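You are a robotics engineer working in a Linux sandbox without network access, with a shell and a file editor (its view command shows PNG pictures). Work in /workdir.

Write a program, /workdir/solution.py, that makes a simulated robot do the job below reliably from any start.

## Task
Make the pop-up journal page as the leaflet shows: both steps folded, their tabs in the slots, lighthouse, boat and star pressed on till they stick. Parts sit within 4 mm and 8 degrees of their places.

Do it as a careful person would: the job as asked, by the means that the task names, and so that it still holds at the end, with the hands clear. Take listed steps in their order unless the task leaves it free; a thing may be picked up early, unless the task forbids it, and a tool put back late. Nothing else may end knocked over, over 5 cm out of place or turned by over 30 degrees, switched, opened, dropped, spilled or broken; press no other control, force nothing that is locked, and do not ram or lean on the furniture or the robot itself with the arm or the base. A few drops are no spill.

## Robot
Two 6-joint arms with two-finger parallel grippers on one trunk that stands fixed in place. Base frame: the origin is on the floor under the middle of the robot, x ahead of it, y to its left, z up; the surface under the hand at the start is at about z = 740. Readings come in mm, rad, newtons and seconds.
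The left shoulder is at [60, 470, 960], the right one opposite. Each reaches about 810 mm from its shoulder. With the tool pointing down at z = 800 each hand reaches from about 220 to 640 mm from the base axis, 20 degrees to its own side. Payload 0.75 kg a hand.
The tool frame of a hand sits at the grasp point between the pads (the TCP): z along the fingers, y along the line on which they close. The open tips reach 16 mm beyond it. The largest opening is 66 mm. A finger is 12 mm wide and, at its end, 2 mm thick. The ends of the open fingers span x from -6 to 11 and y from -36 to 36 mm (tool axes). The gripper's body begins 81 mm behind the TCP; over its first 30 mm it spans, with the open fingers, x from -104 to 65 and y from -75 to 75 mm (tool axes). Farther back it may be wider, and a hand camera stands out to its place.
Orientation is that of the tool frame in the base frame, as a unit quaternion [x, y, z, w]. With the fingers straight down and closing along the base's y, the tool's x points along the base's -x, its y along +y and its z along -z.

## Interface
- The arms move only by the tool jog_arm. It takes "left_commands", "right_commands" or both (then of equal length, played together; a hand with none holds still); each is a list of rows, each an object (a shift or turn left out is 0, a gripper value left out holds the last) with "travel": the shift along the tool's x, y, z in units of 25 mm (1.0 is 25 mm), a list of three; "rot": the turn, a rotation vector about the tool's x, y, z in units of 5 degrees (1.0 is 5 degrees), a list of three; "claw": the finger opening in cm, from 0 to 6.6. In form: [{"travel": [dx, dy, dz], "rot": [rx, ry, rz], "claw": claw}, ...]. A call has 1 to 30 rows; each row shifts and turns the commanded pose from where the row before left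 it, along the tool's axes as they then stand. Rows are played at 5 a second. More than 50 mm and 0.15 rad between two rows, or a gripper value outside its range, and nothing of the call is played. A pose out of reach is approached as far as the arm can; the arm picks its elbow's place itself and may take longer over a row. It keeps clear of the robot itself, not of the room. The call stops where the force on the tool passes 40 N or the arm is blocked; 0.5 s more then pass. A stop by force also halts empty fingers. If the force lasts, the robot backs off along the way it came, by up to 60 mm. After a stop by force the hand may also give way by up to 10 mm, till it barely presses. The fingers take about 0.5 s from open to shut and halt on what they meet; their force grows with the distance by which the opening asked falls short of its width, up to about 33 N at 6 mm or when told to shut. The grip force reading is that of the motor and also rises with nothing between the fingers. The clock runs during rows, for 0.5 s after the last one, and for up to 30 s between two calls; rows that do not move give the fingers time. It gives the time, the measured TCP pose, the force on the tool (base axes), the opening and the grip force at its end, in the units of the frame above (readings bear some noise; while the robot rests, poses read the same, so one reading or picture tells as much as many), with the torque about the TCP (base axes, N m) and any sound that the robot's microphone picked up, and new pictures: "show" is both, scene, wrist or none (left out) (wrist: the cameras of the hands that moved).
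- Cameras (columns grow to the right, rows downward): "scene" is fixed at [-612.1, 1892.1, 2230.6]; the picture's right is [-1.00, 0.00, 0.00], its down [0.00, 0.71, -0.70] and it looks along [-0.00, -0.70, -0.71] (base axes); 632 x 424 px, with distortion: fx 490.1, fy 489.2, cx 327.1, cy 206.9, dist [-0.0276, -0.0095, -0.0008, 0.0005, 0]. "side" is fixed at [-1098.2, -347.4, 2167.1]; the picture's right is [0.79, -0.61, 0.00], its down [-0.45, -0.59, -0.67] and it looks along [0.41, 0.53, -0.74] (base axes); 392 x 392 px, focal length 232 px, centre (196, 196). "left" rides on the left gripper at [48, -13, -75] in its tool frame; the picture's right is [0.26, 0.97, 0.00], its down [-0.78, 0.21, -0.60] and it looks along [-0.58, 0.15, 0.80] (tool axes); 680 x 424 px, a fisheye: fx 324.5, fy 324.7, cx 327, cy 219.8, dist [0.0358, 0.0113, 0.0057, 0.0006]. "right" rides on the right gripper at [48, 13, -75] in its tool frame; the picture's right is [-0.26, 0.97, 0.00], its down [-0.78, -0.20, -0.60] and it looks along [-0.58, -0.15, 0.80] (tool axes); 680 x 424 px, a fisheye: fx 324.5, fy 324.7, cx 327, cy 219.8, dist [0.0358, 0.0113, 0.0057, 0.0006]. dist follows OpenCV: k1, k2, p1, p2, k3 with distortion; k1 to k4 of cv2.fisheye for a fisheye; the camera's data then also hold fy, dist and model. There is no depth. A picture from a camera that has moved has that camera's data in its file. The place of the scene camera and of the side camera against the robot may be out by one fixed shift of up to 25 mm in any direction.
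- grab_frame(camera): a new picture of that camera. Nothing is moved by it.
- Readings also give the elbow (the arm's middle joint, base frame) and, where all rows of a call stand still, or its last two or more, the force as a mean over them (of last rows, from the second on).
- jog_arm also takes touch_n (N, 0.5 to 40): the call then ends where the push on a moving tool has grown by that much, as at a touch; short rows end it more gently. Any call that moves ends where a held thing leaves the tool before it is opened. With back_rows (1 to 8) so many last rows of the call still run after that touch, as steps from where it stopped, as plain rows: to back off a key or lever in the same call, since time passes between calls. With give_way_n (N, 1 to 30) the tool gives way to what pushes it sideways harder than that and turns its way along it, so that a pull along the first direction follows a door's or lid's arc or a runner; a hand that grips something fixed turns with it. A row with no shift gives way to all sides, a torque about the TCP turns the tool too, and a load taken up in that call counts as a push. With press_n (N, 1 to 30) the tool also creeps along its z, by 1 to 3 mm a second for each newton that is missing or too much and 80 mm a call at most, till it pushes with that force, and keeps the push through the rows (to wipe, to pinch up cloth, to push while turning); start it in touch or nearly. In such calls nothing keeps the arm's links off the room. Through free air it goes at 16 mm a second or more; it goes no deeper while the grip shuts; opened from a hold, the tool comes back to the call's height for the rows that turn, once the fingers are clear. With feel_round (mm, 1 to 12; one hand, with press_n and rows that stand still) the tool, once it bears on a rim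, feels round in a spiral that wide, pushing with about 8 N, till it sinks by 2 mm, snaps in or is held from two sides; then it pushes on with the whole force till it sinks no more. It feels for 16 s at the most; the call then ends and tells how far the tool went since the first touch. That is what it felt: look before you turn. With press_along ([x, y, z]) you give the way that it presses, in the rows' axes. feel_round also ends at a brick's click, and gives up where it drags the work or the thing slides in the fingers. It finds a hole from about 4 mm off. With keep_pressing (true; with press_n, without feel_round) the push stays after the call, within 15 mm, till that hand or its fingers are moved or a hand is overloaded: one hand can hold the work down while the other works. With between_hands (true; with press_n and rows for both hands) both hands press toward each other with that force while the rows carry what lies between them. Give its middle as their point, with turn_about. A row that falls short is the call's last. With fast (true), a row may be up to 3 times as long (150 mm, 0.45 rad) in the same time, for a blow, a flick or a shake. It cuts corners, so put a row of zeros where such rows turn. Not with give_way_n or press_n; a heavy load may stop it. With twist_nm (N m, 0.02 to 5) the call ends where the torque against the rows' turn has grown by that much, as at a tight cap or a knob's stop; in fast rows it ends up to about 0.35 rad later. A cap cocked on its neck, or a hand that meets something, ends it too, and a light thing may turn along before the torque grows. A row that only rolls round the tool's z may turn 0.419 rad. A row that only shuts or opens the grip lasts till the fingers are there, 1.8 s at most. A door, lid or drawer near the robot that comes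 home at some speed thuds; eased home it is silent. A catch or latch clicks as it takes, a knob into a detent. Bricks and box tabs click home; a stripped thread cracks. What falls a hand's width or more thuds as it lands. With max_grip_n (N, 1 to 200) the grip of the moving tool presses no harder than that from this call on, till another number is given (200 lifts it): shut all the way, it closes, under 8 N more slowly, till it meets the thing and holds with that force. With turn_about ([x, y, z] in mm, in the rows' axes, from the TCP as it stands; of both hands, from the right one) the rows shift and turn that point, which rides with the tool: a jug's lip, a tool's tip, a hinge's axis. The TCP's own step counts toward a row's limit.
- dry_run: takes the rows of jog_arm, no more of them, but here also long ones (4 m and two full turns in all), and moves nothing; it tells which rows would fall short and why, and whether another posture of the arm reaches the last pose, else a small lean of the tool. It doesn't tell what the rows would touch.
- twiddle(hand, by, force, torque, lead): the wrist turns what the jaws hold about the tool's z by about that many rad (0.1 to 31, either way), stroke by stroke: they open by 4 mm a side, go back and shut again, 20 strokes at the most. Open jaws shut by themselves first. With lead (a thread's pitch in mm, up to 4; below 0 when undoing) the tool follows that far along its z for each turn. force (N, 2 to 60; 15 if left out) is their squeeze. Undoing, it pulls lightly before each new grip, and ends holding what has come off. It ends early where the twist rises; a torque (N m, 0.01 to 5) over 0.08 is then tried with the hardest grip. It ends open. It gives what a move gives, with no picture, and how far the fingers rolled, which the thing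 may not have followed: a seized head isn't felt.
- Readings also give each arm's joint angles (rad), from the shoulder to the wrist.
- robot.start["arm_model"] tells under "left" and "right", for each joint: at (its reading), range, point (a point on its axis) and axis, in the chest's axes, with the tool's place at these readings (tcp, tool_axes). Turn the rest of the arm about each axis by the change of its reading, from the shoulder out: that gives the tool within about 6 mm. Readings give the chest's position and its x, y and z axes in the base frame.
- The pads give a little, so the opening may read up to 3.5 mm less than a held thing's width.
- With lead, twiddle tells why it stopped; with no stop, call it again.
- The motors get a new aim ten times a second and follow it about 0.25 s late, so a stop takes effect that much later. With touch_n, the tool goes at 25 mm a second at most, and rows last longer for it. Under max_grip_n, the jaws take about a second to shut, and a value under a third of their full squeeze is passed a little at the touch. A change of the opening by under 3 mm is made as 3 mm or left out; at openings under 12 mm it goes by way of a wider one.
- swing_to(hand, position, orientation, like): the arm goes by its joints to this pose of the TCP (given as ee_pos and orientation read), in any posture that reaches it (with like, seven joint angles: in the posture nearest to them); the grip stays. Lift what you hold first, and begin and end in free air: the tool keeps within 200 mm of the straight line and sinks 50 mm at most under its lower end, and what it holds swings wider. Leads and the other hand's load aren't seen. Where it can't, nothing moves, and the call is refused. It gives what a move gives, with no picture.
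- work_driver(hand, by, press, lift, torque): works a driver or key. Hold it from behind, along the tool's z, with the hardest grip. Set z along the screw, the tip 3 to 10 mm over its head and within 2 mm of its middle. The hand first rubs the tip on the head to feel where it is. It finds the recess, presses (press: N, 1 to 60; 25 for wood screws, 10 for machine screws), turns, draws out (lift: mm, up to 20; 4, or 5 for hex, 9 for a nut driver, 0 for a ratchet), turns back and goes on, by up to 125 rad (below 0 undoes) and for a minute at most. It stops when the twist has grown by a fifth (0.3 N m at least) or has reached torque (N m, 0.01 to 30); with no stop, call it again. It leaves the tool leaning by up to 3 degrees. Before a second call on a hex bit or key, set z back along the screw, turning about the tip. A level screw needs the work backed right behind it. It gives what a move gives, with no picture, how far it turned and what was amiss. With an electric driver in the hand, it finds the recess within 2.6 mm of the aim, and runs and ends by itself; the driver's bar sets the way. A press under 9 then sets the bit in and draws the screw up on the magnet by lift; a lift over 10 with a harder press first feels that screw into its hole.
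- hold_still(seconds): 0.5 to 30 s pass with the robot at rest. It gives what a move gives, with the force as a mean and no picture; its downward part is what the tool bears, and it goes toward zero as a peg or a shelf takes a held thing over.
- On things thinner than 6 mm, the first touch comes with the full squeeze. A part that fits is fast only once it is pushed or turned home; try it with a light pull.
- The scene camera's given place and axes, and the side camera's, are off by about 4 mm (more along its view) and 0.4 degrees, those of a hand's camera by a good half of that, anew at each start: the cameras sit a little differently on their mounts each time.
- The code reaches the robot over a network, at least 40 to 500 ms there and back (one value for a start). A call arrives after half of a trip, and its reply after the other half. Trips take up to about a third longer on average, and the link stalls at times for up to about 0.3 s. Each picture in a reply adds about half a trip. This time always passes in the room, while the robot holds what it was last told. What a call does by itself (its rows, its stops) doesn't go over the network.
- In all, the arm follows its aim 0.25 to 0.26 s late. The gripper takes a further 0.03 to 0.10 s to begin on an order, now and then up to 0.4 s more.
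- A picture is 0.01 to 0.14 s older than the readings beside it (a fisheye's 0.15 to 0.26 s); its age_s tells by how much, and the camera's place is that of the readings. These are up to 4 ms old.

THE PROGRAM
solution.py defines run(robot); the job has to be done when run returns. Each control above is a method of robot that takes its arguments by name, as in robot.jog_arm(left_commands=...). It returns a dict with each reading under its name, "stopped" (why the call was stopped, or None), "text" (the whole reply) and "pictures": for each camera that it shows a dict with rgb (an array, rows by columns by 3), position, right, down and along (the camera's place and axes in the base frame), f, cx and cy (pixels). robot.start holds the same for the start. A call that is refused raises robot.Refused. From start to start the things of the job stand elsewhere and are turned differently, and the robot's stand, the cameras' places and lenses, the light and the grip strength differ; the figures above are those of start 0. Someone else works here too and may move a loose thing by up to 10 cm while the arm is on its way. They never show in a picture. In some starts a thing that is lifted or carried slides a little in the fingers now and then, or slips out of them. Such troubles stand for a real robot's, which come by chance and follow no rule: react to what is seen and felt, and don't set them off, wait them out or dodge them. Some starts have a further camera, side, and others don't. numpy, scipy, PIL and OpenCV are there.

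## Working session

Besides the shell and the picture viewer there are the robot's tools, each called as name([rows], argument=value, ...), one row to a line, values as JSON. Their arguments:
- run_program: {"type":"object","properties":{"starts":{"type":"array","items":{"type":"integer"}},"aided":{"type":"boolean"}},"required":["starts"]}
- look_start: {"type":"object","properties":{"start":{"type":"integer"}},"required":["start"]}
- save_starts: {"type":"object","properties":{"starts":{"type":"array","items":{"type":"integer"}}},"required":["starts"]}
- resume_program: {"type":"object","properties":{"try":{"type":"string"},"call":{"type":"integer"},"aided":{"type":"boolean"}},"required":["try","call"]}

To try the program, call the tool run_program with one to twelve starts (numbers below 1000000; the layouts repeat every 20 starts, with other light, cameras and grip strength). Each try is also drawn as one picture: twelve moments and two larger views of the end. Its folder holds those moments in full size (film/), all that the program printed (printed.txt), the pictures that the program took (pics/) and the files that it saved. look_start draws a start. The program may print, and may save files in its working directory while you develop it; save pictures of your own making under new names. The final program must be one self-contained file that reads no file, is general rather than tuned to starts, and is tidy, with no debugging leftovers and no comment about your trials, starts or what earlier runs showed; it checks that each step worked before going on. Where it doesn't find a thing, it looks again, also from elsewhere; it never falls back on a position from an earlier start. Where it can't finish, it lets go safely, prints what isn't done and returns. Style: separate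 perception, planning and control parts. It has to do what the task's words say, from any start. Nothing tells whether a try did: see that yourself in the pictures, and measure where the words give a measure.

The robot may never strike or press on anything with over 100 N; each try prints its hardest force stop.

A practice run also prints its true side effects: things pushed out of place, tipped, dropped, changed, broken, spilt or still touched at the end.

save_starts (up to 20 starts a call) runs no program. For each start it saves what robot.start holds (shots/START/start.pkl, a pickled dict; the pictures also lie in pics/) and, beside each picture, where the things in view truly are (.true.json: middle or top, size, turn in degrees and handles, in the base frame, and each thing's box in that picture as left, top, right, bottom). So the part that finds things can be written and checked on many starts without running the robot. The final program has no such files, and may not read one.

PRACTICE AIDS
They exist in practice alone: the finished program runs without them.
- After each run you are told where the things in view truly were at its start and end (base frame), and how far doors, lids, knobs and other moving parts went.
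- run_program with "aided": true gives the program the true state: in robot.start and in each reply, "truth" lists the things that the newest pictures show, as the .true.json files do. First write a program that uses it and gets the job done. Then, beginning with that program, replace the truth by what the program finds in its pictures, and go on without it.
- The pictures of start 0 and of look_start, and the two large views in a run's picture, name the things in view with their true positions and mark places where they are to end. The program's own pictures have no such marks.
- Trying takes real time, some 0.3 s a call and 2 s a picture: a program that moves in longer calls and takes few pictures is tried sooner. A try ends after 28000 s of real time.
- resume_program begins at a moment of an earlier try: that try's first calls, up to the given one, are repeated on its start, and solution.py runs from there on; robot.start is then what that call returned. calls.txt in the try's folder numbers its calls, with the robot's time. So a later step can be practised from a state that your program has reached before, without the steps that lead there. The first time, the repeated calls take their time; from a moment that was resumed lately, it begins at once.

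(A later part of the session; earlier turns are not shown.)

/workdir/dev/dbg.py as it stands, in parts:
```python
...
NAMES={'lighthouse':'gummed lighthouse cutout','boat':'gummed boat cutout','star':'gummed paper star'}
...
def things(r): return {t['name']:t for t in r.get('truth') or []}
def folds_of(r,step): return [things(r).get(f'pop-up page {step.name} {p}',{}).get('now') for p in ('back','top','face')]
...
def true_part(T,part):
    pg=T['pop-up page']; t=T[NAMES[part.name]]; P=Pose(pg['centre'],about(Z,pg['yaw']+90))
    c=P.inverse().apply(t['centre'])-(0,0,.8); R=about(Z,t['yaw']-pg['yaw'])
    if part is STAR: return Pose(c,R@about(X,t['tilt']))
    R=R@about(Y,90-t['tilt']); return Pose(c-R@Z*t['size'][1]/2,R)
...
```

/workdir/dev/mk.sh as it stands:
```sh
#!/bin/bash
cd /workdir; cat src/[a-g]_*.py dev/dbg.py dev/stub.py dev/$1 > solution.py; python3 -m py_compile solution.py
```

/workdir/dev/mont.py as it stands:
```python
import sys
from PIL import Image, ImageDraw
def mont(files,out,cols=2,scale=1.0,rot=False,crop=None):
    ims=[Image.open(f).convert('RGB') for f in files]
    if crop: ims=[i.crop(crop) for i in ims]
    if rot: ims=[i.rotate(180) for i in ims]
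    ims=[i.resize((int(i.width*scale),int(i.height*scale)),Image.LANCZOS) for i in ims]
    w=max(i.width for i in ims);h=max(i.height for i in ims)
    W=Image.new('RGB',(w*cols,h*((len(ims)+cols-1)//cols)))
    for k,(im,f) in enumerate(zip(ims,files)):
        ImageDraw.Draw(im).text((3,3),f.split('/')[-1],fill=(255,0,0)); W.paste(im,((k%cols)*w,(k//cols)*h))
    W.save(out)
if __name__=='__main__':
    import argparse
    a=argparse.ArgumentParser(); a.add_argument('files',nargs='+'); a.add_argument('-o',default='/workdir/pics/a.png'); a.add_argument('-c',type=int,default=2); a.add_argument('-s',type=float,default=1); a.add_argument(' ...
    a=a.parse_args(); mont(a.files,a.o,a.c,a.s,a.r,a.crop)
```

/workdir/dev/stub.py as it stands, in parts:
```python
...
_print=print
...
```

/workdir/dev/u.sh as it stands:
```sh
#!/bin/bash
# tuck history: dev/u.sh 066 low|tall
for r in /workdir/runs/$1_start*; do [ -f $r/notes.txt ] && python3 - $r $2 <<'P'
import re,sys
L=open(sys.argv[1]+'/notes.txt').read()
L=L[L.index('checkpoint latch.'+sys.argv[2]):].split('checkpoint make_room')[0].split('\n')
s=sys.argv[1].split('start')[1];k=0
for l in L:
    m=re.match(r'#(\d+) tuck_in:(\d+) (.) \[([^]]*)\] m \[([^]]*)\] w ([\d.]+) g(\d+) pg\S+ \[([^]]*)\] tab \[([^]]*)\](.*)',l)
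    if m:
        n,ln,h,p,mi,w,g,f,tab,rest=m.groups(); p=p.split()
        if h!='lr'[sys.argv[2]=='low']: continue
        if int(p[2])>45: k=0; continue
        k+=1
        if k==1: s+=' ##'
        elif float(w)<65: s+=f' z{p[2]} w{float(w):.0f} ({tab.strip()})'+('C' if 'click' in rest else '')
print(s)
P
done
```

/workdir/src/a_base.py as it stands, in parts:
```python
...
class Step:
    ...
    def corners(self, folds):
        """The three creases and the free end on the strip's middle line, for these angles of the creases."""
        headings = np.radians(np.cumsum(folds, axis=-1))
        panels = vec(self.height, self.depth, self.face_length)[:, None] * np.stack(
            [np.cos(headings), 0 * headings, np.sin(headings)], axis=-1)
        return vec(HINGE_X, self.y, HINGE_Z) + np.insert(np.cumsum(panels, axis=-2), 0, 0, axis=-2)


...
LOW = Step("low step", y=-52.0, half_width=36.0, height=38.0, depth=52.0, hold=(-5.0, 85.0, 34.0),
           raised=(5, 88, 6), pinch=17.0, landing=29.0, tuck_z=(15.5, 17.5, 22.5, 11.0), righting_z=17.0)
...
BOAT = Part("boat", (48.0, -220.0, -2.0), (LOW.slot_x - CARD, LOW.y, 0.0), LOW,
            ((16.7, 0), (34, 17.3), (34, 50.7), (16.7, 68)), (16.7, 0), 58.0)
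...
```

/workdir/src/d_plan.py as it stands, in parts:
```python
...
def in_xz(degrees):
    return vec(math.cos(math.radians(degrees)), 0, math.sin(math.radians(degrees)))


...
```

run_program(starts=[106,139], aided=true)

```text
start 106: the program ran to its end; ended at 960 s after 416 calls; force stops 0; side effects: none; picture: runs/069_start106/film.png
truly, at the start (base frame, mm): gummed lighthouse cutout middle [352.0, 200.0, 796.0], turned -90.0 degrees; gummed boat cutout middle [350.0, -240.0, 783.0], turned -90.0 degrees; gummed paper star middle [450.0, 200.0, 779.0], turned -90.0 degrees; pop-up page low step back middle [391.0, -72.0, 750.0], turned to 0.1 degrees (shut 90.0, open 0.0); pop-up page middle [302.0, -20.0, 750.0], turned -90.0 degrees; pop-up page low step top middle [436.0, -72.0, 750.0], turned to 0.0 degrees (shut 90.0, open 0.0); pop-up project board middle [380.0, -20.0, 759.0], turned -90.0 degrees; pop-up page low step face middle [481.0, -72.0, 750.0], turned to 0.0 degrees (shut 90.0, open 0.0); pop-up page tall step back middle [398.0, 38.0, 750.0], turned to 0.1 degrees (shut 90.0, open 0.0); pop-up page tall step top middle [443.0, 38.0, 750.0], turned to 0.0 degrees (shut 90.0, open 0.0); pop-up page tall step face middle [488.0, 38.0, 750.0], turned to 0.0 degrees (shut 90.0, open 0.0); pop-up leaflet middle [655.0, -20.0, 873.0], turned -90.0 degrees
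truly, at the end (base frame, mm): gummed lighthouse cutout middle [334.0, 47.0, 798.0], turned -89.0 degrees; gummed boat cutout middle [323.0, -63.0, 785.0], turned -89.0 degrees; gummed paper star middle [275.0, 51.0, 752.0], turned -89.0 degrees; pop-up page tall step top middle [355.0, 48.0, 803.0], turned to 88.0 degrees (shut 90.0, open 0.0); pop-up page tall step face middle [337.0, 48.0, 778.0], turned to 92.6 degrees (shut 90.0, open 0.0); pop-up page tall step back middle [374.0, 49.0, 776.0], turned to 90.1 degrees (shut 90.0, open 0.0); pop-up page low step top middle [351.0, -62.0, 788.0], turned to 90.5 degrees (shut 90.0, open 0.0); pop-up page low step face middle [325.0, -62.0, 769.0], turned to 90.8 degrees (shut 90.0, open 0.0); pop-up page low step back middle [377.0, -61.0, 769.0], turned to 89.4 degrees (shut 90.0, open 0.0); cotton cloth middle [548.0, 519.0, 759.0], its own corners [[620.0, 631.0, 755.0], [523.0, 595.0, 741.0], [414.0, 587.0, 741.0], [594.0, 413.0, 741.0]], 31% lying open; pop-up page middle [305.0, -10.0, 750.0], turned -89.0 degrees; pop-up project board middle [383.0, -19.0, 759.0], turned -90.0 degrees
truly, parts that move: pop-up page low step back turns from 90 (shut) to 0 (open) degrees: 0.1 at the start, 0 to 90.3 on the way, 89.4 at the end; pop-up page low step top turns from 90 (shut) to 0 (open) degrees: 0 at the start, 0 to 110.1 on the way, 90.5 at the end; pop-up page low step face turns from 90 (shut) to 0 (open) degrees: 0 at the start, 0 to 99.8 on the way, 90.8 at the end; pop-up page tall step back turns from 90 (shut) to 0 (open) degrees: 0.1 at the start, 0 to 134.7 on the way, 90.1 at the end; pop-up page tall step top turns from 90 (shut) to 0 (open) degrees: 0 at the start, 0 to 107.5 on the way, 88 at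 the end; pop-up page tall step face turns from 90 (shut) to 0 (open) degrees: 0 at the start, 0 to 95.5 on the way, 92.6 at the end
The lighthouse sits 1.0 mm and 0.4 degrees off its place.
The boat sits 0.4 mm and 0.8 degrees off its place.
The star sits 1.4 mm and 0.4 degrees off its place.
The page is done.

start 139: the program ran to its end; ended at 784 s after 367 calls; force stops 0; side effects: none; picture: runs/069_start139/film.png
truly, at the start (base frame, mm): gummed lighthouse cutout middle [402.0, 250.0, 796.0], turned -90.0 degrees; gummed boat cutout middle [400.0, -190.0, 783.0], turned -90.0 degrees; gummed paper star middle [500.0, 250.0, 779.0], turned -90.0 degrees; pop-up page middle [352.0, 30.0, 750.0], turned -90.0 degrees; pop-up page low step back middle [441.0, -22.0, 750.0], turned to 0.1 degrees (shut 90.0, open 0.0); pop-up page low step top middle [486.0, -22.0, 750.0], turned to 0.0 degrees (shut 90.0, open 0.0); pop-up project board middle [430.0, 30.0, 759.0], turned -90.0 degrees; pop-up page low step face middle [531.0, -22.0, 750.0], turned to 0.0 degrees (shut 90.0, open 0.0); pop-up page tall step back middle [448.0, 88.0, 750.0], turned to 0.1 degrees (shut 90.0, open 0.0); pop-up page tall step top middle [493.0, 88.0, 750.0], turned to 0.0 degrees (shut 90.0, open 0.0); pop-up page tall step face middle [538.0, 88.0, 750.0], turned to 0.0 degrees (shut 90.0, open 0.0); cotton cloth middle [598.0, 569.0, 759.0], its own corners [[669.0, 681.0, 755.0], [573.0, 645.0, 741.0], [464.0, 637.0, 741.0], [644.0, 463.0, 741.0]], 31% lying open
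truly, at the end (base frame, mm): gummed lighthouse cutout middle [384.0, 91.0, 798.0], turned -88.0 degrees; gummed boat cutout middle [374.0, -18.0, 785.0], turned -88.0 degrees; gummed paper star middle [322.0, 94.0, 751.0], turned -88.0 degrees; pop-up page tall step top middle [405.0, 92.0, 802.0], turned to 90.8 degrees (shut 90.0, open 0.0); pop-up page tall step face middle [386.0, 91.0, 776.0], turned to 89.9 degrees (shut 90.0, open 0.0); pop-up page tall step back middle [423.0, 93.0, 776.0], turned to 89.1 degrees (shut 90.0, open 0.0); pop-up page low step top middle [401.0, -18.0, 788.0], turned to 91.5 degrees (shut 90.0, open 0.0); pop-up page low step face middle [375.0, -19.0, 769.0], turned to 89.8 degrees (shut 90.0, open 0.0); pop-up page low step back middle [427.0, -17.0, 769.0], turned to 88.4 degrees (shut 90.0, open 0.0); cotton cloth middle [598.0, 569.0, 759.0], its own corners [[669.0, 681.0, 755.0], [573.0, 645.0, 741.0], [464.0, 637.0, 741.0], [644.0, 463.0, 741.0]], 31% lying open; pop-up page middle [355.0, 32.0, 750.0], turned -88.0 degrees; pop-up project board middle [432.0, 30.0, 759.0], turned -90.0 degrees
truly, parts that move: pop-up page low step back turns from 90 (shut) to 0 (open) degrees: 0.1 at the start, 0 to 88.9 on the way, 88.4 at the end; pop-up page low step top turns from 90 (shut) to 0 (open) degrees: 0 at the start, 0 to 112.6 on the way, 91.5 at the end; pop-up page low step face turns from 90 (shut) to 0 (open) degrees: 0 at the start, 0 to 99.1 on the way, 89.8 at the end; pop-up page tall step back turns from 90 (shut) to 0 (open) degrees: 0.1 at the start, 0 to 132.8 on the way, 89.1 at the end; pop-up page tall step top turns from 90 (shut) to 0 (open) degrees: 0 at the start, 0 to 110.3 on the way, 90.8 at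 the end; pop-up page tall step face turns from 90 (shut) to 0 (open) degrees: 0 at the start, 0 to 97.5 on the way, 89.9 at the end
The lighthouse sits 1.1 mm and 0.5 degrees off its place.
The boat sits 1.3 mm and 0.6 degrees off its place.
The star sits 0.8 mm and 0.2 degrees off its place.
The page is done.
```

```bash
cd /workdir && P=runs/068_start106/pics; python3 dev/mont.py $P/171_right.png $P/191_right.png $P/302_right.png $P/314_right.png $P/327_right.png $P/355_right.png -r -o pics/a.png; ls runs/068_start139/pics/*right.png | tr '\n' ' '; sed -n 225,317p runs/068_start106/calls.txt | awk '{printf "%s:%s ",$1,$2}'; echo; sed -n 225,317p runs/068_start139/calls.txt | awk '{printf "%s:%s ",$1,$2}'; cat runs/068_start106/pics/327_right.json | head -c 600
```

```text
runs/068_start139/pics/000_right.png runs/068_start139/pics/006_right.png runs/068_start139/pics/008_right.png runs/068_start139/pics/011_right.png runs/068_start139/pics/013_right.png runs/068_start139/pics/033_right.png runs/068_start139/pics/130_right.png runs/068_start139/pics/167_right.png runs/068_start139/pics/182_right.png runs/068_start139/pics/223_right.png runs/068_start139/pics/267_right.png runs/068_start139/pics/279_right.png runs/068_start139/pics/282_right.png runs/068_start139/pics/295_right.png runs/068_start139/pics/299_right.png 225:517.1 226:519.0 227:522.0 228:527.5 229:528.8 230:533.5 231:534.7 232:535.8 233:537.2 234:539.8 235:543.7 236:546.1 237:548.0 238:549.0 239:551.0 240:555.1 241:556.7 242:558.8 243:560.0 244:561.3 245:562.6 246:564.6 247:566.5 248:568.8 249:570.4 250:572.7 251:573.9 252:575.0 253:577.1 254:579.2 255:580.5 256:581.5 257:583.4 258:584.7 259:586.4 260:587.6 261:589.3 262:591.3 263:593.8 264:596.5 265:597.9 266:602.0 267:603.2 268:604.3 269:610.5 270:612.8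 271:613.8 272:615.8 273:618.0 274:619.3 275:620.9 276:622.6 277:623.9 278:625.1 279:626.4 280:627.4 281:629.4 282:634.0 283:635.5 284:637.8 285:639.8 286:642.1 287:648.1 288:652.0 289:653.5 290:655.1 291:661.2 292:665.0 293:666.3 294:668.2 295:674.2 296:678.1 297:679.5 298:683.4 299:685.0 300:686.9 301:690.2 302:695.6 303:696.9 304:701.6 305:702.8 306:703.9 307:705.8 308:707.1 309:708.4 310:709.4 311:712.4 312:713.7 313:715.0 314:716.6 315:717.9 316:719.7 317:724.0 
225:495.7 226:497.5 227:501.4 228:502.8 229:504.7 230:506.8 231:508.5 232:510.4 233:511.7 234:513.8 235:514.9 236:515.8 237:517.7 238:519.6 239:520.5 240:522.2 241:523.3 242:524.8 243:525.9 244:527.4 245:529.5 246:531.8 247:534.3 248:535.6 249:539.5 250:540.6 251:541.5 252:543.1 253:544.2 254:545.3 255:546.2 256:548.4 257:549.4 258:550.5 259:552.0 260:553.1 261:554.8 262:558.7 {"position": [211.4, -51.3, 952.5], "right": [0.3522, 0.9348, 0.0445], "down": [0.7769, -0.3187, 0.5429], "along": [0.5217, -0.1567, -0.8386], "f": 324.5, "cx": 327.0, "cy": 219.8, "fy": 324.7, "dist": [0.0358, 0.0113, 0.0057, 0.0006], "model": "fisheye", "age_s": 0.223}
```

View /workdir/pics/a.png

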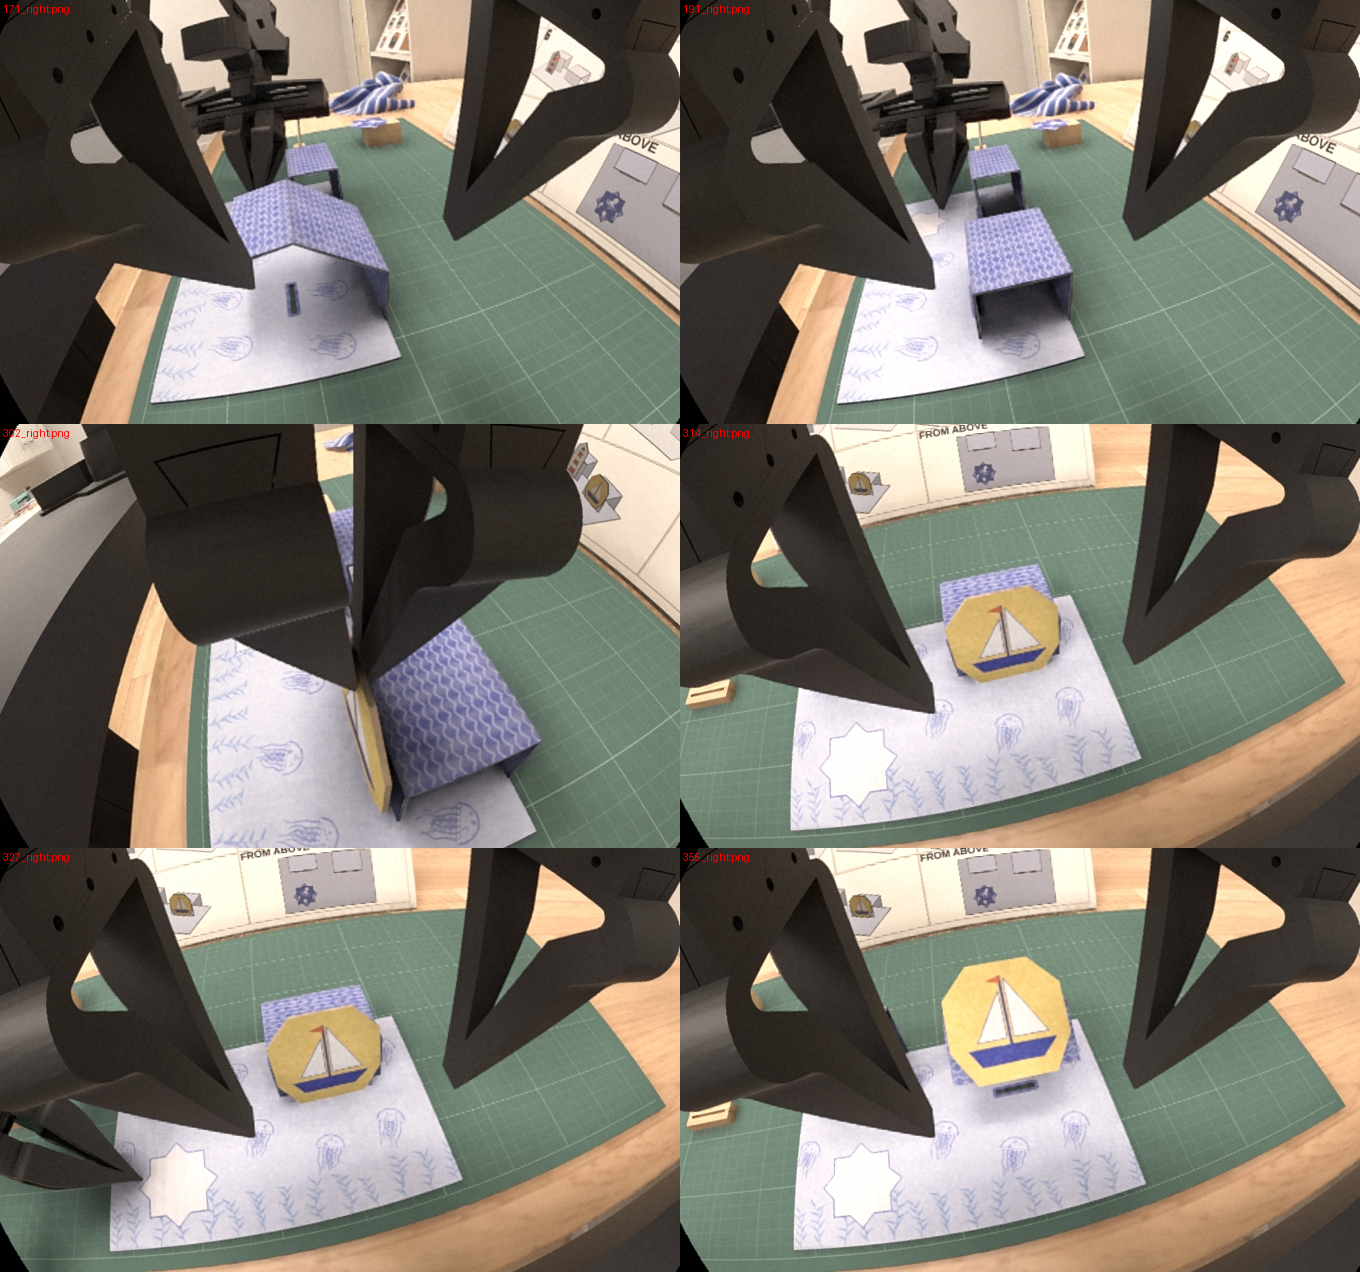

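```bash
cd /workdir && for n in 065 066 069; do dev/u.sh $n low | cut -c1-260; done; echo; dev/u.sh 066 tall | cut -c1-260
```

```text
12 ## z19 w55 (16.9 -0.2) z10 w55 (17.4 -1)C
17 ## z18 w56 (18.2 5.5) z10 w56 (17.3 -0.8)C
18 ## z19 w54 (17.8 0.4) z8 w57 (19 -0.7)C
33 ## z19 w61 (0.9 0.3) ## z20 w60 (0.7 0.3) ## z19 w58 (6.7 0.2) ## z20 w59 (5.4 0.1) ## z20 w58 (6.9 0.2) ## z20 w60 (1.1 0.3)
44 ## z19 w54 (19 -0.8)C
52 ## z19 w56 (15.8 0.6) z9 w56 (17 -0.9)C
67 ## z20 w58 (6.6 0.1) ## z18 w56 (17 -0.8)C
75 ## z20 w57 (10.7 0.1) z20 w57 (11 0.2) z20 w58 (12.2 0.2) z20 w58 (12.5 0.2) z19 w58 (12.8 0.1) z19 w58 (13.1 0.1) ## z20 w55 (17 -0.4) z10 w55 (17.4 -1.7)C
17 ## z22 w54 (18.3 1.6) z8 w54 (18.9 -1.2)C
18 ## z21 w54 (18.3 0.4) z10 w57 (16.9 -0.6) z7 w57 (17 -0.7)C
29 ## z22 w54 (18.5 1.4) z10 w54 (18.9 -1)C
33 ## z23 w54 (18.4 3.2) z10 w55 (17.6 -1.2)C
67 ## z23 w56 (15.2 4.4) z10 w55 (17.3 -1.3)C
75 ## z23 w55 (18.1 7.4) z9 w55 (17.9 -0.8)C
106 ## z22 w54 (17.7 2.1) z10 w54 (19 -1.3)C
139 ## z23 w54 (17.4 1.1) z8 w54 (18.6 -1.5)C

17 ## z29 w40 (31 2.8) z17 w40 (32.1 -1.4)C
18 ## z27 w40 (31.1 2.2) z21 w40 (32.6 -1.6)C
29 ## z30 w40 (32.6 3.9) z17 w40 (32.1 -1.4)C
33 ## z32 w41 (31.1 4) z18 w40 (31.4 -1.4)C
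67 ## z29 w40 (31.7 3.5) z18 w40 (32.9 -0.9)C
75 ## z30 w42 (28.1 4) z19 w42 (31 0.6) z17 w42 (31.7 -0.2) z17 w42 (32.2 -0.2) z16 w42 (32.4 -0.3) z15 w42 (32.6 -0.9)C
```

```bash
cd /workdir && P=runs/068_start139/pics; python3 dev/mont.py $P/167_right.png $P/182_right.png $P/279_right.png $P/282_right.png -r -o pics/b.png; awk '/checkpoint stand_cutout.boat/,/checkpoint take_star/' runs/069_start106/notes.txt | grep -v "look\|room" | cut -c1-170 | grep -v " l \[" 
```

```text
checkpoint stand_cutout.boat 289
#290 stand_cutout:297 r [15 -57 60] m [-1.1 -3.7 -1.1] w 0.7 g33 pg305,-12,2 [10.1 -56.4 2.3] yaw -1.0 tilt 85 [87 92 89]
#291 stand_cutout:298 r [16 -54 60] m [0.4 -1.4 -1.4] w 0.7 g33 pg305,-12,2 [11.2 -53.5 2.3] yaw -1.0 tilt 85 [87 92 89]
#292 stand_cutout:300 r [15 -53 58] m [-0.8 -0 0.7] w 0.7 g33 pg305,-12,2 [10.2 -52.4 0.3] yaw -1.0 tilt 85 [87 92 89]
#293 stand_cutout:302 r [15 -53 58] m [-0.8 -0 0.7] w 0.7 g32 pg305,-12,2 [10.2 -52.5 0.3] yaw 0.0 tilt 85 [87 92 89]
#294 shear_off:316 r [16 -53 58] m [-0.2 0.1 5.9] w 0.7 g33 pg305,-12,2 [9.6 -52.5 0.4] yaw 0.0 tilt 84 [87 92 89]
#295 shear_off:317 r [14 -52 49] m [-2.3 0.5 0.1] w 7.6 g0 pg305,-12,2 [11.6 -52.7 0.4] yaw 2.0 tilt 84 [87 92 89]
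#296 stand_cutout:309 r [20 -53 52] m [-0.2 -0.1 -0.5] w 40.3 g0 pg305,-12,2 [10.9 -52.7 0.6] yaw 1.0 tilt 81 [87 92 89]
#297 stand_cutout:310 r [21 -54 97] m [-1.6 -0.7 -0.5] w 40.3 g0 pg305,-12,2 [10.9 -52.7 0.6] yaw 1.0 tilt 81 [87 92 89]
#298 view_cutout:325 r [21 -53 115] m [-2.1 0.1 0.3] w 40.3 g0 pg305,-12,2 [10.9 -52.7 0.6] yaw 1.0 tilt 81 [87 92 89]
#299 view_cutout:325 r [-48 -52 115] m [0.6 0.2 0 ] w 66.0 g0 pg305,-12,2 [10.9 -52.7 0.6] yaw 1.0 tilt 81 [87 92 89]
#300 view_cutout:325 r [-48 -51 107] m [0.4 0.9 1.9] w 66.0 g0 pg305,-12,2 [10.9 -52.7 0.6] yaw 1.0 tilt 81 [87 92 89]
#301 view_cutout:325 r [-48 -51 107] m [0.2 0.8 1.5] w 66.0 g0 pg305,-12,2 [10.9 -52.7 0.6] yaw 1.0 tilt 81 [87 92 89]
SEE view_cutout boat [16.4 -52.3 33.4] 1.4 sh 1.0 err [0.2 0.3 -0.8] 0.4
checkpoint press_cutout.boat 301
#310 view_cutout:325 r [-50 -53 114] m [-2.4 -0.6 -0.6] w 66.0 g0 pg305,-12,2 [10.9 -52.8 0.6] yaw 2.0 tilt 81 [87 92 89]
#311 view_cutout:325 r [-50 -51 117] m [-1.2 1 1.8] w 66.0 g0 pg305,-12,2 [10.9 -52.8 0.6] yaw 2.0 tilt 81 [87 92 89]
#312 view_cutout:325 r [-50 -52 104] m [-1.2 -0.1 -0.7] w 66.0 g0 pg305,-12,2 [10.9 -52.8 0.6] yaw 2.0 tilt 81 [87 92 89]
#313 view_cutout:325 r [-50 -52 104] m [-1.4 -0.3 -0.9] w 66.0 g0 pg306,-12,2 [9.9 -52.7 0.6] yaw 2.0 tilt 81 [87 92 89]
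SEE view_cutout boat [16.4 -52.3 33.4] 1.7 sh 1.0 err [1.3 0.3 -0.8] -0.3
#314 press_cutout:353 r [-50 -51 113] m [-0.9 0.9 -1.7] w 66.0 g0 pg306,-12,2 [10.9 -52.8 0.6] yaw 2.0 tilt 81 [87 92 89]
#315 press_cutout:353 r [47 -53 115] m [1.5 -0.6 -0.4] w 66.0 g0 pg306,-13,2 [10.9 -51.8 0.6] yaw 2.0 tilt 81 [87 92 89]
#316 press_cutout:353 r [46 -54 93] m [0.2 -2.1 -0.4] w 66.0 g0 pg306,-13,2 [10.9 -51.8 0.6] yaw 2.0 tilt 81 [87 92 89]
#317 press_cutout:354 r [47 -54 46] m [1.4 -1.7 -0.4] w 66.0 g0 pg306,-13,2 [10.9 -52.8 0.6] yaw 2.0 tilt 81 [87 92 89]
#318 press_cutout:355 r [46 -52 45] m [0.4 0.2 -0.9] w 66.0 g0 pg306,-13,2 [10.9 -52.8 0.6] yaw 2.0 tilt 81 [87 92 89]
#319 press_cutout:356 r [45 -51 32] m [-0.1 0.5 -0.7] w 66.0 g0 pg306,-13,2 [10.9 -52.8 0.6] yaw 2.0 tilt 81 [87 92 89]
#320 press_cutout:358 r [43 -51 16] m [-1.4 0.9 -0.9] w 66.0 g0 pg306,-13,2 [10.9 -52.8 0.6] yaw 2.0 tilt 81 [87 92 89]
#321 press_cutout:359 r [44 -52 15] m [-0.2 0.1 -1.6] w 55.4 g3 pg306,-13,2 [16.2 -52.6 0.2] yaw 0.0 tilt 90 [89 92 89]
#322 press_cutout:360 r [44 -52 15] m [-0.2 -0 -1.7] w 55.4 g3 pg306,-13,2 [16.2 -52.6 0.2] yaw 0.0 tilt 90 [89 92 89]
#323 press_cutout:361 r [43 -51 15] m [-1.2 0.7 -1.5] w 65.3 g0 pg306,-13,2 [16.2 -52.6 0.2] yaw 0.0 tilt 90 [89 92 89]
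#324 press_cutout:358 r [43 -50 12] m [-0.6 2 0.8] w 65.3 g0 pg306,-13,2 [17.2 -52.6 0.2] yaw 0.0 tilt 90 [89 92 89]
#325 press_cutout:359 r [45 -50 12] m [0.9 2.2 0.6] w 54.5 g22 pg307,-13,2 [17.2 -52.6 0.2] yaw 0.0 tilt 90 [89 92 90]
#326 press_cutout:360 r [45 -50 11] m [1.1 2.3 0.5] w 54.5 g23 pg307,-13,2 [17.8 -52.6 0.2] yaw 0.0 tilt 91 [89 92 90]
#327 press_cutout:361 r [45 -50 11] m [1 2.4 0.4] w 66.0 g0 pg307,-13,2 [17.2 -52.6 0.2] yaw 0.0 tilt 90 [89 91 90]
#328 press_cutout:358 r [41 -52 20] m [-2.5 0.2 -1.4] w 66.0 g0 pg307,-13,2 [17.2 -52.6 0.2] yaw 0.0 tilt 90 [89 91 90]
#329 press_cutout:359 r [44 -54 21] m [-0.3 -1.5 -0.4] w 54.5 g23 pg306,-13,1 [17.7 -53.3 0.2] yaw 0.0 tilt 91 [90 91 91]
#330 press_cutout:360 r [44 -54 21] m [-0.5 -1.8 -0.2] w 54.5 g23 pg306,-13,1 [17.7 -53.3 0.2] yaw 0.0 tilt 91 [90 91 91]
#331 press_cutout:361 r [42 -54 21] m [-1.6 -2 -0.4] w 65.7 g0 pg306,-13,1 [17.7 -53.3 0.2] yaw 0.0 tilt 91 [90 91 91]
#332 press_cutout:362 r [43 -51 99] m [-0.7 0.7 -1.5] w 65.7 g0 pg307,-13,1 [16.7 -53.3 0.2] yaw 0.0 tilt 91 [90 91 91]
#337 view_cutout:325 r [45 -51 115] m [0.5 1 0.1] w 65.7 g0 pg306,-13,1 [17.7 -53.3 0.2] yaw 0.0 tilt 91 [90 91 91]
#338 view_cutout:325 r [-50 -50 115] m [-1 2.2 -0 ] w 65.7 g0 pg306,-13,1 [17.7 -53.3 0.2] yaw 0.0 tilt 91 [90 91 91]
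#339 view_cutout:325 r [-50 -49 106] m [-1.2 3.1 0.9] w 65.7 g0 pg306,-13,1 [17.7 -53.3 0.2] yaw 0.0 tilt 91 [90 91 91]
#340 view_cutout:325 r [-50 -49 106] m [-1.3 2.9 0.7] w 65.7 g0 pg306,-13,1 [17.7 -53.3 0.2] yaw 0.0 tilt 91 [90 91 91]
SEE view_cutout boat [16.7 -52.3 33.9] -0.1 sh 1.0 err [-0.4 1 -0.3] -0.1
PRINT The boat sits 0.4 mm and 0.8 degrees off its place.
#341 mount_cutout:374 r [-51 -52 165] m [-2.4 -0.6 0.4] w 65.7 g0 pg306,-13,1 [17.7 -53.3 0.2] yaw 0.0 tilt 91 [90 91 91]
#342 mount_cutout:374 r [19 -339 251] m [1 -0.4 0.6] w 65.7 g0 pg306,-13,1 [17.7 -53.3 0.2] yaw 0.0 tilt 91 [90 91 91]
checkpoint take_star.star 342
```

View /workdir/pics/b.png

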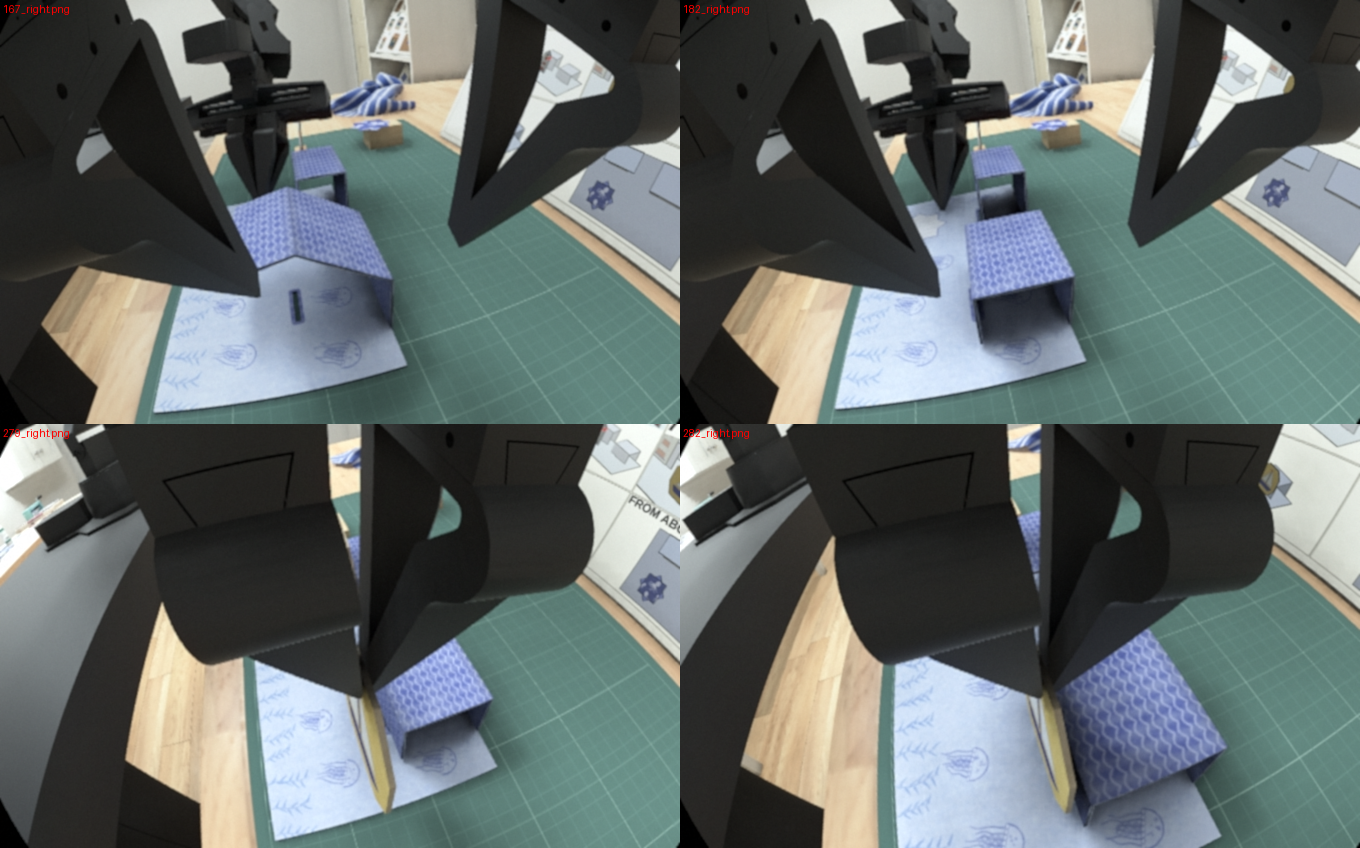

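```bash
cd /workdir && cat > dev/p1.py <<'EOF'
def body(robot):
    r=robot.start
    def show(r):
        T=things(r)
        _print('t',r['t'],'R',r['right_ee_pos'],r['right_orientation'],'w',r['right_grip_width'],'g',r['right_grip_force'],'F',r['right_contact_force'],r.get('heard'))
        if 'pop-up page' in T and NAMES['boat'] in T:
            t=T[NAMES['boat']]; f=folds_of(r,LOW); c=LOW.corners(f)
            _print('page',T['pop-up page']['centre'],T['pop-up page']['yaw'],'boat',true_part(T,BOAT).p,t['yaw'],t['tilt'],'folds',f,'tab',(c[3]+3*in_xz(sum(f)))[[0,2]])
    show(r)
    r=robot.jog_arm(right_commands=[{}],show='wrist'); show(r)
    cv2.imwrite('q.png',np.asarray(r['pictures']['right']['rgb'])[::-1,::-1,::-1].astype(np.uint8))
EOF
dev/mk.sh p1.py
```

```text
(no output)
```

resume_program(try="068_start139", call=243, aided=true)

```text
start 139: the program ran to its end; ended at 527 s after 1 calls; force stops 0; side effects: popup boat is still touched; picture: runs/070_start139/film.png
truly, at the start (base frame, mm): gummed lighthouse cutout middle [402.0, 250.0, 796.0], turned -90.0 degrees; gummed boat cutout middle [400.0, -190.0, 783.0], turned -90.0 degrees; gummed paper star middle [500.0, 250.0, 779.0], turned -90.0 degrees; pop-up page middle [352.0, 30.0, 750.0], turned -90.0 degrees; pop-up page low step back middle [441.0, -22.0, 750.0], turned to 0.1 degrees (shut 90.0, open 0.0); pop-up page low step top middle [486.0, -22.0, 750.0], turned to 0.0 degrees (shut 90.0, open 0.0); pop-up project board middle [430.0, 30.0, 759.0], turned -90.0 degrees; pop-up page low step face middle [531.0, -22.0, 750.0], turned to 0.0 degrees (shut 90.0, open 0.0); pop-up page tall step back middle [448.0, 88.0, 750.0], turned to 0.1 degrees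 (shut 90.0, open 0.0); pop-up page tall step top middle [493.0, 88.0, 750.0], turned to 0.0 degrees (shut 90.0, open 0.0); pop-up page tall step face middle [538.0, 88.0, 750.0], turned to 0.0 degrees (shut 90.0, open 0.0); cotton cloth middle [598.0, 569.0, 759.0], its own corners [[669.0, 681.0, 755.0], [573.0, 645.0, 741.0], [464.0, 637.0, 741.0], [644.0, 463.0, 741.0]], 31% lying open
truly, at the end (base frame, mm): gummed lighthouse cutout middle [384.0, 91.0, 798.0], turned -90.0 degrees; gummed boat cutout middle [372.0, -20.0, 785.0], turned -90.0 degrees; gummed paper star middle [501.0, 250.0, 779.0], turned -90.0 degrees; pop-up page low step top middle [402.0, -20.0, 788.0], turned to 94.3 degrees (shut 90.0, open 0.0); pop-up page low step face middle [374.0, -20.0, 770.0], turned to 85.3 degrees (shut 90.0, open 0.0); pop-up page low step back middle [426.0, -19.0, 769.0], turned to 84.3 degrees (shut 90.0, open 0.0); pop-up page middle [354.0, 32.0, 750.0], turned -90.0 degrees; pop-up project board middle [431.0, 30.0, 759.0], turned -90.0 degrees; pop-up page tall step top middle [405.0, 90.0, 802.0], turned to 91.0 degrees (shut 90.0, open 0.0); pop-up page tall step face middle [386.0, 90.0, 776.0], turned to 90.1 degrees (shut 90.0, open 0.0); pop-up page tall step back middle [424.0, 91.0, 776.0], turned to 89.2 degrees (shut 90.0, open 0.0); pop-up leaflet middle [712.0, 53.0, 873.0], turned -89.0 degrees; cotton cloth middle [598.0, 569.0, 759.0], its own corners [[669.0, 681.0, 755.0], [573.0, 645.0, 741.0], [464.0, 637.0, 741.0], [644.0, 463.0, 741.0]], 31% lying open
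truly, parts that move: pop-up page low step back turns from 90 (shut) to 0 (open) degrees: 0.1 at the start, 0 to 86.8 on the way, 84.3 at the end; pop-up page low step top turns from 90 (shut) to 0 (open) degrees: 0 at the start, 0 to 112.8 on the way, 94.3 at the end; pop-up page low step face turns from 90 (shut) to 0 (open) degrees: 0 at the start, 0 to 100 on the way, 85.3 at the end; pop-up page tall step back turns from 90 (shut) to 0 (open) degrees: 0.1 at the start, 0 to 132.6 on the way, 89.2 at the end; pop-up page tall step top turns from 90 (shut) to 0 (open) degrees: 0 at the start, 0 to 109 on the way, 91 at the end; pop-up page tall step face turns from 90 (shut) to 0 (open) degrees: 0 at the start, 0 to 97.1 on the way, 90.1 at the end
t 525.9 R [378.4, -23.0, 820.4] [-0.696, 0.714, 0.078, 0.006] w 1.1 g 19.3 F [-2.3, -3.3, 2.7] None
page [354.0, 32.0, 750.0] -90.0 boat [ 14.4 -52.    0.4] -90.0 84 folds [84.3, 94.3, 85.3] tab [17.6 -0.6]
t 526.8 R [378.4, -23.0, 820.4] [-0.696, 0.714, 0.078, 0.006] w 1.1 g 19.3 F [-0.9, -2.8, 2.8] None
page [354.0, 32.0, 750.0] -90.0 boat [ 14.4 -52.    0.4] -90.0 84 folds [84.3, 94.3, 85.3] tab [17.6 -0.6]
```

resume_program(try="068_start139", call=245, aided=true)

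```text
start 139: the program ran to its end; ended at 531 s after 1 calls; force stops 0; side effects: popup boat is still touched; picture: runs/071_start139/film.png
truly, at the start (base frame, mm): gummed lighthouse cutout middle [402.0, 250.0, 796.0], turned -90.0 degrees; gummed boat cutout middle [400.0, -190.0, 783.0], turned -90.0 degrees; gummed paper star middle [500.0, 250.0, 779.0], turned -90.0 degrees; pop-up page middle [352.0, 30.0, 750.0], turned -90.0 degrees; pop-up page low step back middle [441.0, -22.0, 750.0], turned to 0.1 degrees (shut 90.0, open 0.0); pop-up page low step top middle [486.0, -22.0, 750.0], turned to 0.0 degrees (shut 90.0, open 0.0); pop-up project board middle [430.0, 30.0, 759.0], turned -90.0 degrees; pop-up page low step face middle [531.0, -22.0, 750.0], turned to 0.0 degrees (shut 90.0, open 0.0); pop-up page tall step back middle [448.0, 88.0, 750.0], turned to 0.1 degrees (shut 90.0, open 0.0); pop-up page tall step top middle [493.0, 88.0, 750.0], turned to 0.0 degrees (shut 90.0, open 0.0); pop-up page tall step face middle [538.0, 88.0, 750.0], turned to 0.0 degrees (shut 90.0, open 0.0); cotton cloth middle [598.0, 569.0, 759.0], its own corners [[669.0, 681.0, 755.0], [573.0, 645.0, 741.0], [464.0, 637.0, 741.0], [644.0, 463.0, 741.0]], 31% lying open
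truly, at the end (base frame, mm): gummed lighthouse cutout middle [384.0, 91.0, 798.0], turned -89.0 degrees; gummed boat cutout middle [375.0, -19.0, 785.0], turned -89.0 degrees; gummed paper star middle [501.0, 250.0, 779.0], turned -90.0 degrees; pop-up page low step top middle [404.0, -19.0, 788.0], turned to 94.3 degrees (shut 90.0, open 0.0); pop-up page low step face middle [376.0, -20.0, 771.0], turned to 85.3 degrees (shut 90.0, open 0.0); pop-up page low step back middle [428.0, -19.0, 769.0], turned to 84.1 degrees (shut 90.0, open 0.0); pop-up page middle [355.0, 32.0, 750.0], turned -89.0 degrees; pop-up project board middle [431.0, 30.0, 759.0], turned -90.0 degrees; pop-up page tall step top middle [405.0, 91.0, 802.0], turned to 91.0 degrees (shut 90.0, open 0.0); pop-up page tall step face middle [386.0, 90.0, 776.0], turned to 90.1 degrees (shut 90.0, open 0.0); pop-up page tall step back middle [424.0, 91.0, 776.0], turned to 89.2 degrees (shut 90.0, open 0.0); pop-up leaflet middle [712.0, 53.0, 873.0], turned -89.0 degrees; cotton cloth middle [598.0, 569.0, 759.0], its own corners [[669.0, 681.0, 755.0], [573.0, 645.0, 741.0], [464.0, 637.0, 741.0], [644.0, 463.0, 741.0]], 31% lying open
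truly, parts that move: pop-up page low step back turns from 90 (shut) to 0 (open) degrees: 0.1 at the start, 0.1 to 84.3 on the way, 84.1 at the end; pop-up page low step top turns from 90 (shut) to 0 (open) degrees: 0 at the start, 0 to 94.3 on the way, 94.3 at the end; pop-up page low step face turns from 90 (shut) to 0 (open) degrees: 0 at the start, 0 to 85.3 on the way, 85.3 at the end; pop-up page tall step back turns from 90 (shut) to 0 (open) degrees: 0.1 at the start, 0.1 to 89.3 on the way, 89.2 at the end; pop-up page tall step top turns from 90 (shut) to 0 (open) degrees: 0 at the start, 0 to 91 on the way, 91 at the end; pop-up page tall step face turns from 90 (shut) to 0 (open) degrees: 0 at the start, 0 to 90.1 on the way, 90.1 at the end
t 529.5 R [378.0, -22.7, 812.8] [-0.695, 0.714, 0.081, 0.007] w 8.2 g 0.4 F [-0.2, 0.0, 2.4] None
page [355.0, 32.0, 750.0] -89.0 boat [ 15.  -51.3   0.5] -89.0 83 folds [84.1, 94.3, 85.3] tab [17.6 -0.4]
t 530.4 R [377.8, -22.8, 812.4] [-0.695, 0.714, 0.08, 0.007] w 8.2 g 0.3 F [0.4, 0.1, 0.8] None
page [355.0, 32.0, 750.0] -89.0 boat [ 15.  -51.3   0.5] -89.0 83 folds [84.1, 94.3, 85.3] tab [17.6 -0.4]
```

resume_program(try="068_start106", call=292, aided=true)

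```text
start 106: the program ran to its end; ended at 666 s after 1 calls; force stops 0; side effects: popup page is still touched; popup page low back is still touched; popup boat is still touched; picture: runs/072_start106/film.png
truly, at the start (base frame, mm): gummed lighthouse cutout middle [352.0, 200.0, 796.0], turned -90.0 degrees; gummed boat cutout middle [350.0, -240.0, 783.0], turned -90.0 degrees; gummed paper star middle [450.0, 200.0, 779.0], turned -90.0 degrees; pop-up page low step back middle [391.0, -72.0, 750.0], turned to 0.1 degrees (shut 90.0, open 0.0); pop-up page middle [302.0, -20.0, 750.0], turned -90.0 degrees; pop-up page low step top middle [436.0, -72.0, 750.0], turned to 0.0 degrees (shut 90.0, open 0.0); pop-up project board middle [380.0, -20.0, 759.0], turned -90.0 degrees; pop-up page low step face middle [481.0, -72.0, 750.0], turned to 0.0 degrees (shut 90.0, open 0.0); pop-up page tall step back middle [398.0, 38.0, 750.0], turned to 0.1 degrees (shut 90.0, open 0.0); pop-up page tall step top middle [443.0, 38.0, 750.0], turned to 0.0 degrees (shut 90.0, open 0.0); pop-up page tall step face middle [488.0, 38.0, 750.0], turned to 0.0 degrees (shut 90.0, open 0.0); pop-up leaflet middle [655.0, -20.0, 873.0], turned -90.0 degrees
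truly, at the end (base frame, mm): gummed lighthouse cutout middle [337.0, 39.0, 798.0], turned -90.0 degrees; gummed boat cutout middle [329.0, -70.0, 785.0], turned -90.0 degrees; gummed paper star middle [452.0, 201.0, 779.0], turned -90.0 degrees; pop-up page low step top middle [356.0, -70.0, 789.0], turned to 95.8 degrees (shut 90.0, open 0.0); pop-up page low step face middle [333.0, -70.0, 772.0], turned to 99.3 degrees (shut 90.0, open 0.0); pop-up page low step back middle [380.0, -70.0, 769.0], turned to 81.6 degrees (shut 90.0, open 0.0); pop-up page tall step face middle [339.0, 40.0, 777.0], turned to 92.2 degrees (shut 90.0, open 0.0); pop-up project board middle [382.0, -19.0, 759.0], turned -90.0 degrees; pop-up page middle [307.0, -19.0, 750.0], turned -90.0 degrees; pop-up page tall step top middle [358.0, 40.0, 803.0], turned to 88.7 degrees (shut 90.0, open 0.0); pop-up page tall step back middle [377.0, 40.0, 776.0], turned to 89.8 degrees (shut 90.0, open 0.0); pop-up leaflet middle [655.0, -20.0, 873.0], turned -90.0 degrees
truly, parts that move: pop-up page low step back turns from 90 (shut) to 0 (open) degrees: 0.1 at the start, 0 to 86.6 on the way, 81.6 at the end; pop-up page low step top turns from 90 (shut) to 0 (open) degrees: 0 at the start, 0 to 109.1 on the way, 95.8 at the end; pop-up page low step face turns from 90 (shut) to 0 (open) degrees: 0 at the start, 0 to 99.3 on the way, 99.3 at the end; pop-up page tall step back turns from 90 (shut) to 0 (open) degrees: 0.1 at the start, 0 to 135.5 on the way, 89.8 at the end; pop-up page tall step top turns from 90 (shut) to 0 (open) degrees: 0 at the start, 0 to 106.9 on the way, 88.7 at the end; pop-up page tall step face turns from 90 (shut) to 0 (open) degrees: 0 at the start, 0 to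 94 on the way, 92.2 at the end
t 665.0 R [366.2, -79.7, 784.8] [-0.617, 0.72, 0.221, 0.228] w 51.2 g 21.8 F [0.1, -2.2, 2.0] None
page [307.0, -19.0, 750.0] -90.0 boat [ 26.1 -51.    0.5] -90.0 97 folds [81.7, 95.7, 99.3] tab [28.1  0.3]
t 666.1 R [366.3, -79.7, 784.8] [-0.617, 0.72, 0.221, 0.228] w 51.2 g 21.7 F [1.3, -2.0, 1.6] None
page [307.0, -19.0, 750.0] -90.0 boat [ 26.1 -51.    0.5] -90.0 97 folds [81.6, 95.8, 99.3] tab [28.2  0.3]
```

resume_program(try="068_start139", call=246, aided=true)

```text
start 139: the program ran to its end; ended at 533 s after 1 calls; force stops 0; side effects: popup boat is still touched; picture: runs/073_start139/film.png
truly, at the start (base frame, mm): gummed lighthouse cutout middle [402.0, 250.0, 796.0], turned -90.0 degrees; gummed boat cutout middle [400.0, -190.0, 783.0], turned -90.0 degrees; gummed paper star middle [500.0, 250.0, 779.0], turned -90.0 degrees; pop-up page middle [352.0, 30.0, 750.0], turned -90.0 degrees; pop-up page low step back middle [441.0, -22.0, 750.0], turned to 0.1 degrees (shut 90.0, open 0.0); pop-up page low step top middle [486.0, -22.0, 750.0], turned to 0.0 degrees (shut 90.0, open 0.0); pop-up project board middle [430.0, 30.0, 759.0], turned -90.0 degrees; pop-up page low step face middle [531.0, -22.0, 750.0], turned to 0.0 degrees (shut 90.0, open 0.0); pop-up page tall step back middle [448.0, 88.0, 750.0], turned to 0.1 degrees (shut 90.0, open 0.0); pop-up page tall step top middle [493.0, 88.0, 750.0], turned to 0.0 degrees (shut 90.0, open 0.0); pop-up page tall step face middle [538.0, 88.0, 750.0], turned to 0.0 degrees (shut 90.0, open 0.0); cotton cloth middle [598.0, 569.0, 759.0], its own corners [[669.0, 681.0, 755.0], [573.0, 645.0, 741.0], [464.0, 637.0, 741.0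], [644.0, 463.0, 741.0]], 31% lying open
truly, at the end (base frame, mm): gummed lighthouse cutout middle [384.0, 91.0, 798.0], turned -89.0 degrees; gummed boat cutout middle [379.0, -24.0, 793.0], turned -84.0 degrees; gummed paper star middle [501.0, 250.0, 779.0], turned -90.0 degrees; pop-up page low step top middle [404.0, -19.0, 789.0], turned to 94.3 degrees (shut 90.0, open 0.0); pop-up page low step face middle [376.0, -20.0, 771.0], turned to 85.3 degrees (shut 90.0, open 0.0); pop-up page low step back middle [428.0, -19.0, 769.0], turned to 84.1 degrees (shut 90.0, open 0.0); pop-up page middle [355.0, 32.0, 750.0], turned -89.0 degrees; pop-up project board middle [431.0, 30.0, 759.0], turned -90.0 degrees; pop-up page tall step top middle [405.0, 91.0, 802.0], turned to 91.0 degrees (shut 90.0, open 0.0); pop-up page tall step face middle [386.0, 90.0, 776.0], turned to 90.1 degrees (shut 90.0, open 0.0); pop-up page tall step back middle [424.0, 91.0, 776.0], turned to 89.2 degrees (shut 90.0, open 0.0); pop-up leaflet middle [712.0, 53.0, 873.0], turned -89.0 degrees; cotton cloth middle [598.0, 569.0, 759.0], its own corners [[669.0, 681.0, 755.0], [573.0, 645.0, 741.0], [464.0, 637.0, 741.0], [644.0, 463.0, 741.0]], 31% lying open
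truly, parts that move: pop-up page low step back turns from 90 (shut) to 0 (open) degrees: 0.1 at the start, 0.1 to 84.3 on the way, 84.1 at the end; pop-up page low step top turns from 90 (shut) to 0 (open) degrees: 0 at the start, 0 to 94.3 on the way, 94.3 at the end; pop-up page low step face turns from 90 (shut) to 0 (open) degrees: 0 at the start, 0 to 85.3 on the way, 85.3 at the end; pop-up page tall step back turns from 90 (shut) to 0 (open) degrees: 0.1 at the start, 0.1 to 89.3 on the way, 89.2 at the end; pop-up page tall step top turns from 90 (shut) to 0 (open) degrees: 0 at the start, 0 to 91 on the way, 91 at the end; pop-up page tall step face turns from 90 (shut) to 0 (open) degrees: 0 at the start, 0 to 90.1 on the way, 90.1 at the end
t 531.8 R [381.0, -22.9, 815.2] [-0.704, 0.707, 0.044, 0.049] w 40.1 g 0.2 F [3.1, 4.4, -0.9] None
page [355.0, 32.0, 750.0] -89.0 boat [  3.1 -58.2  14.7] -84.0 54 folds [84.1, 94.3, 85.3] tab [17.6 -0.4]
t 532.7 R [380.9, -22.9, 815.3] [-0.704, 0.708, 0.043, 0.049] w 40.1 g 0.0 F [3.8, 4.5, -1.9] None
page [355.0, 32.0, 750.0] -89.0 boat [  3.1 -58.2  14.7] -84.0 54 folds [84.1, 94.3, 85.3] tab [17.6 -0.4]
```

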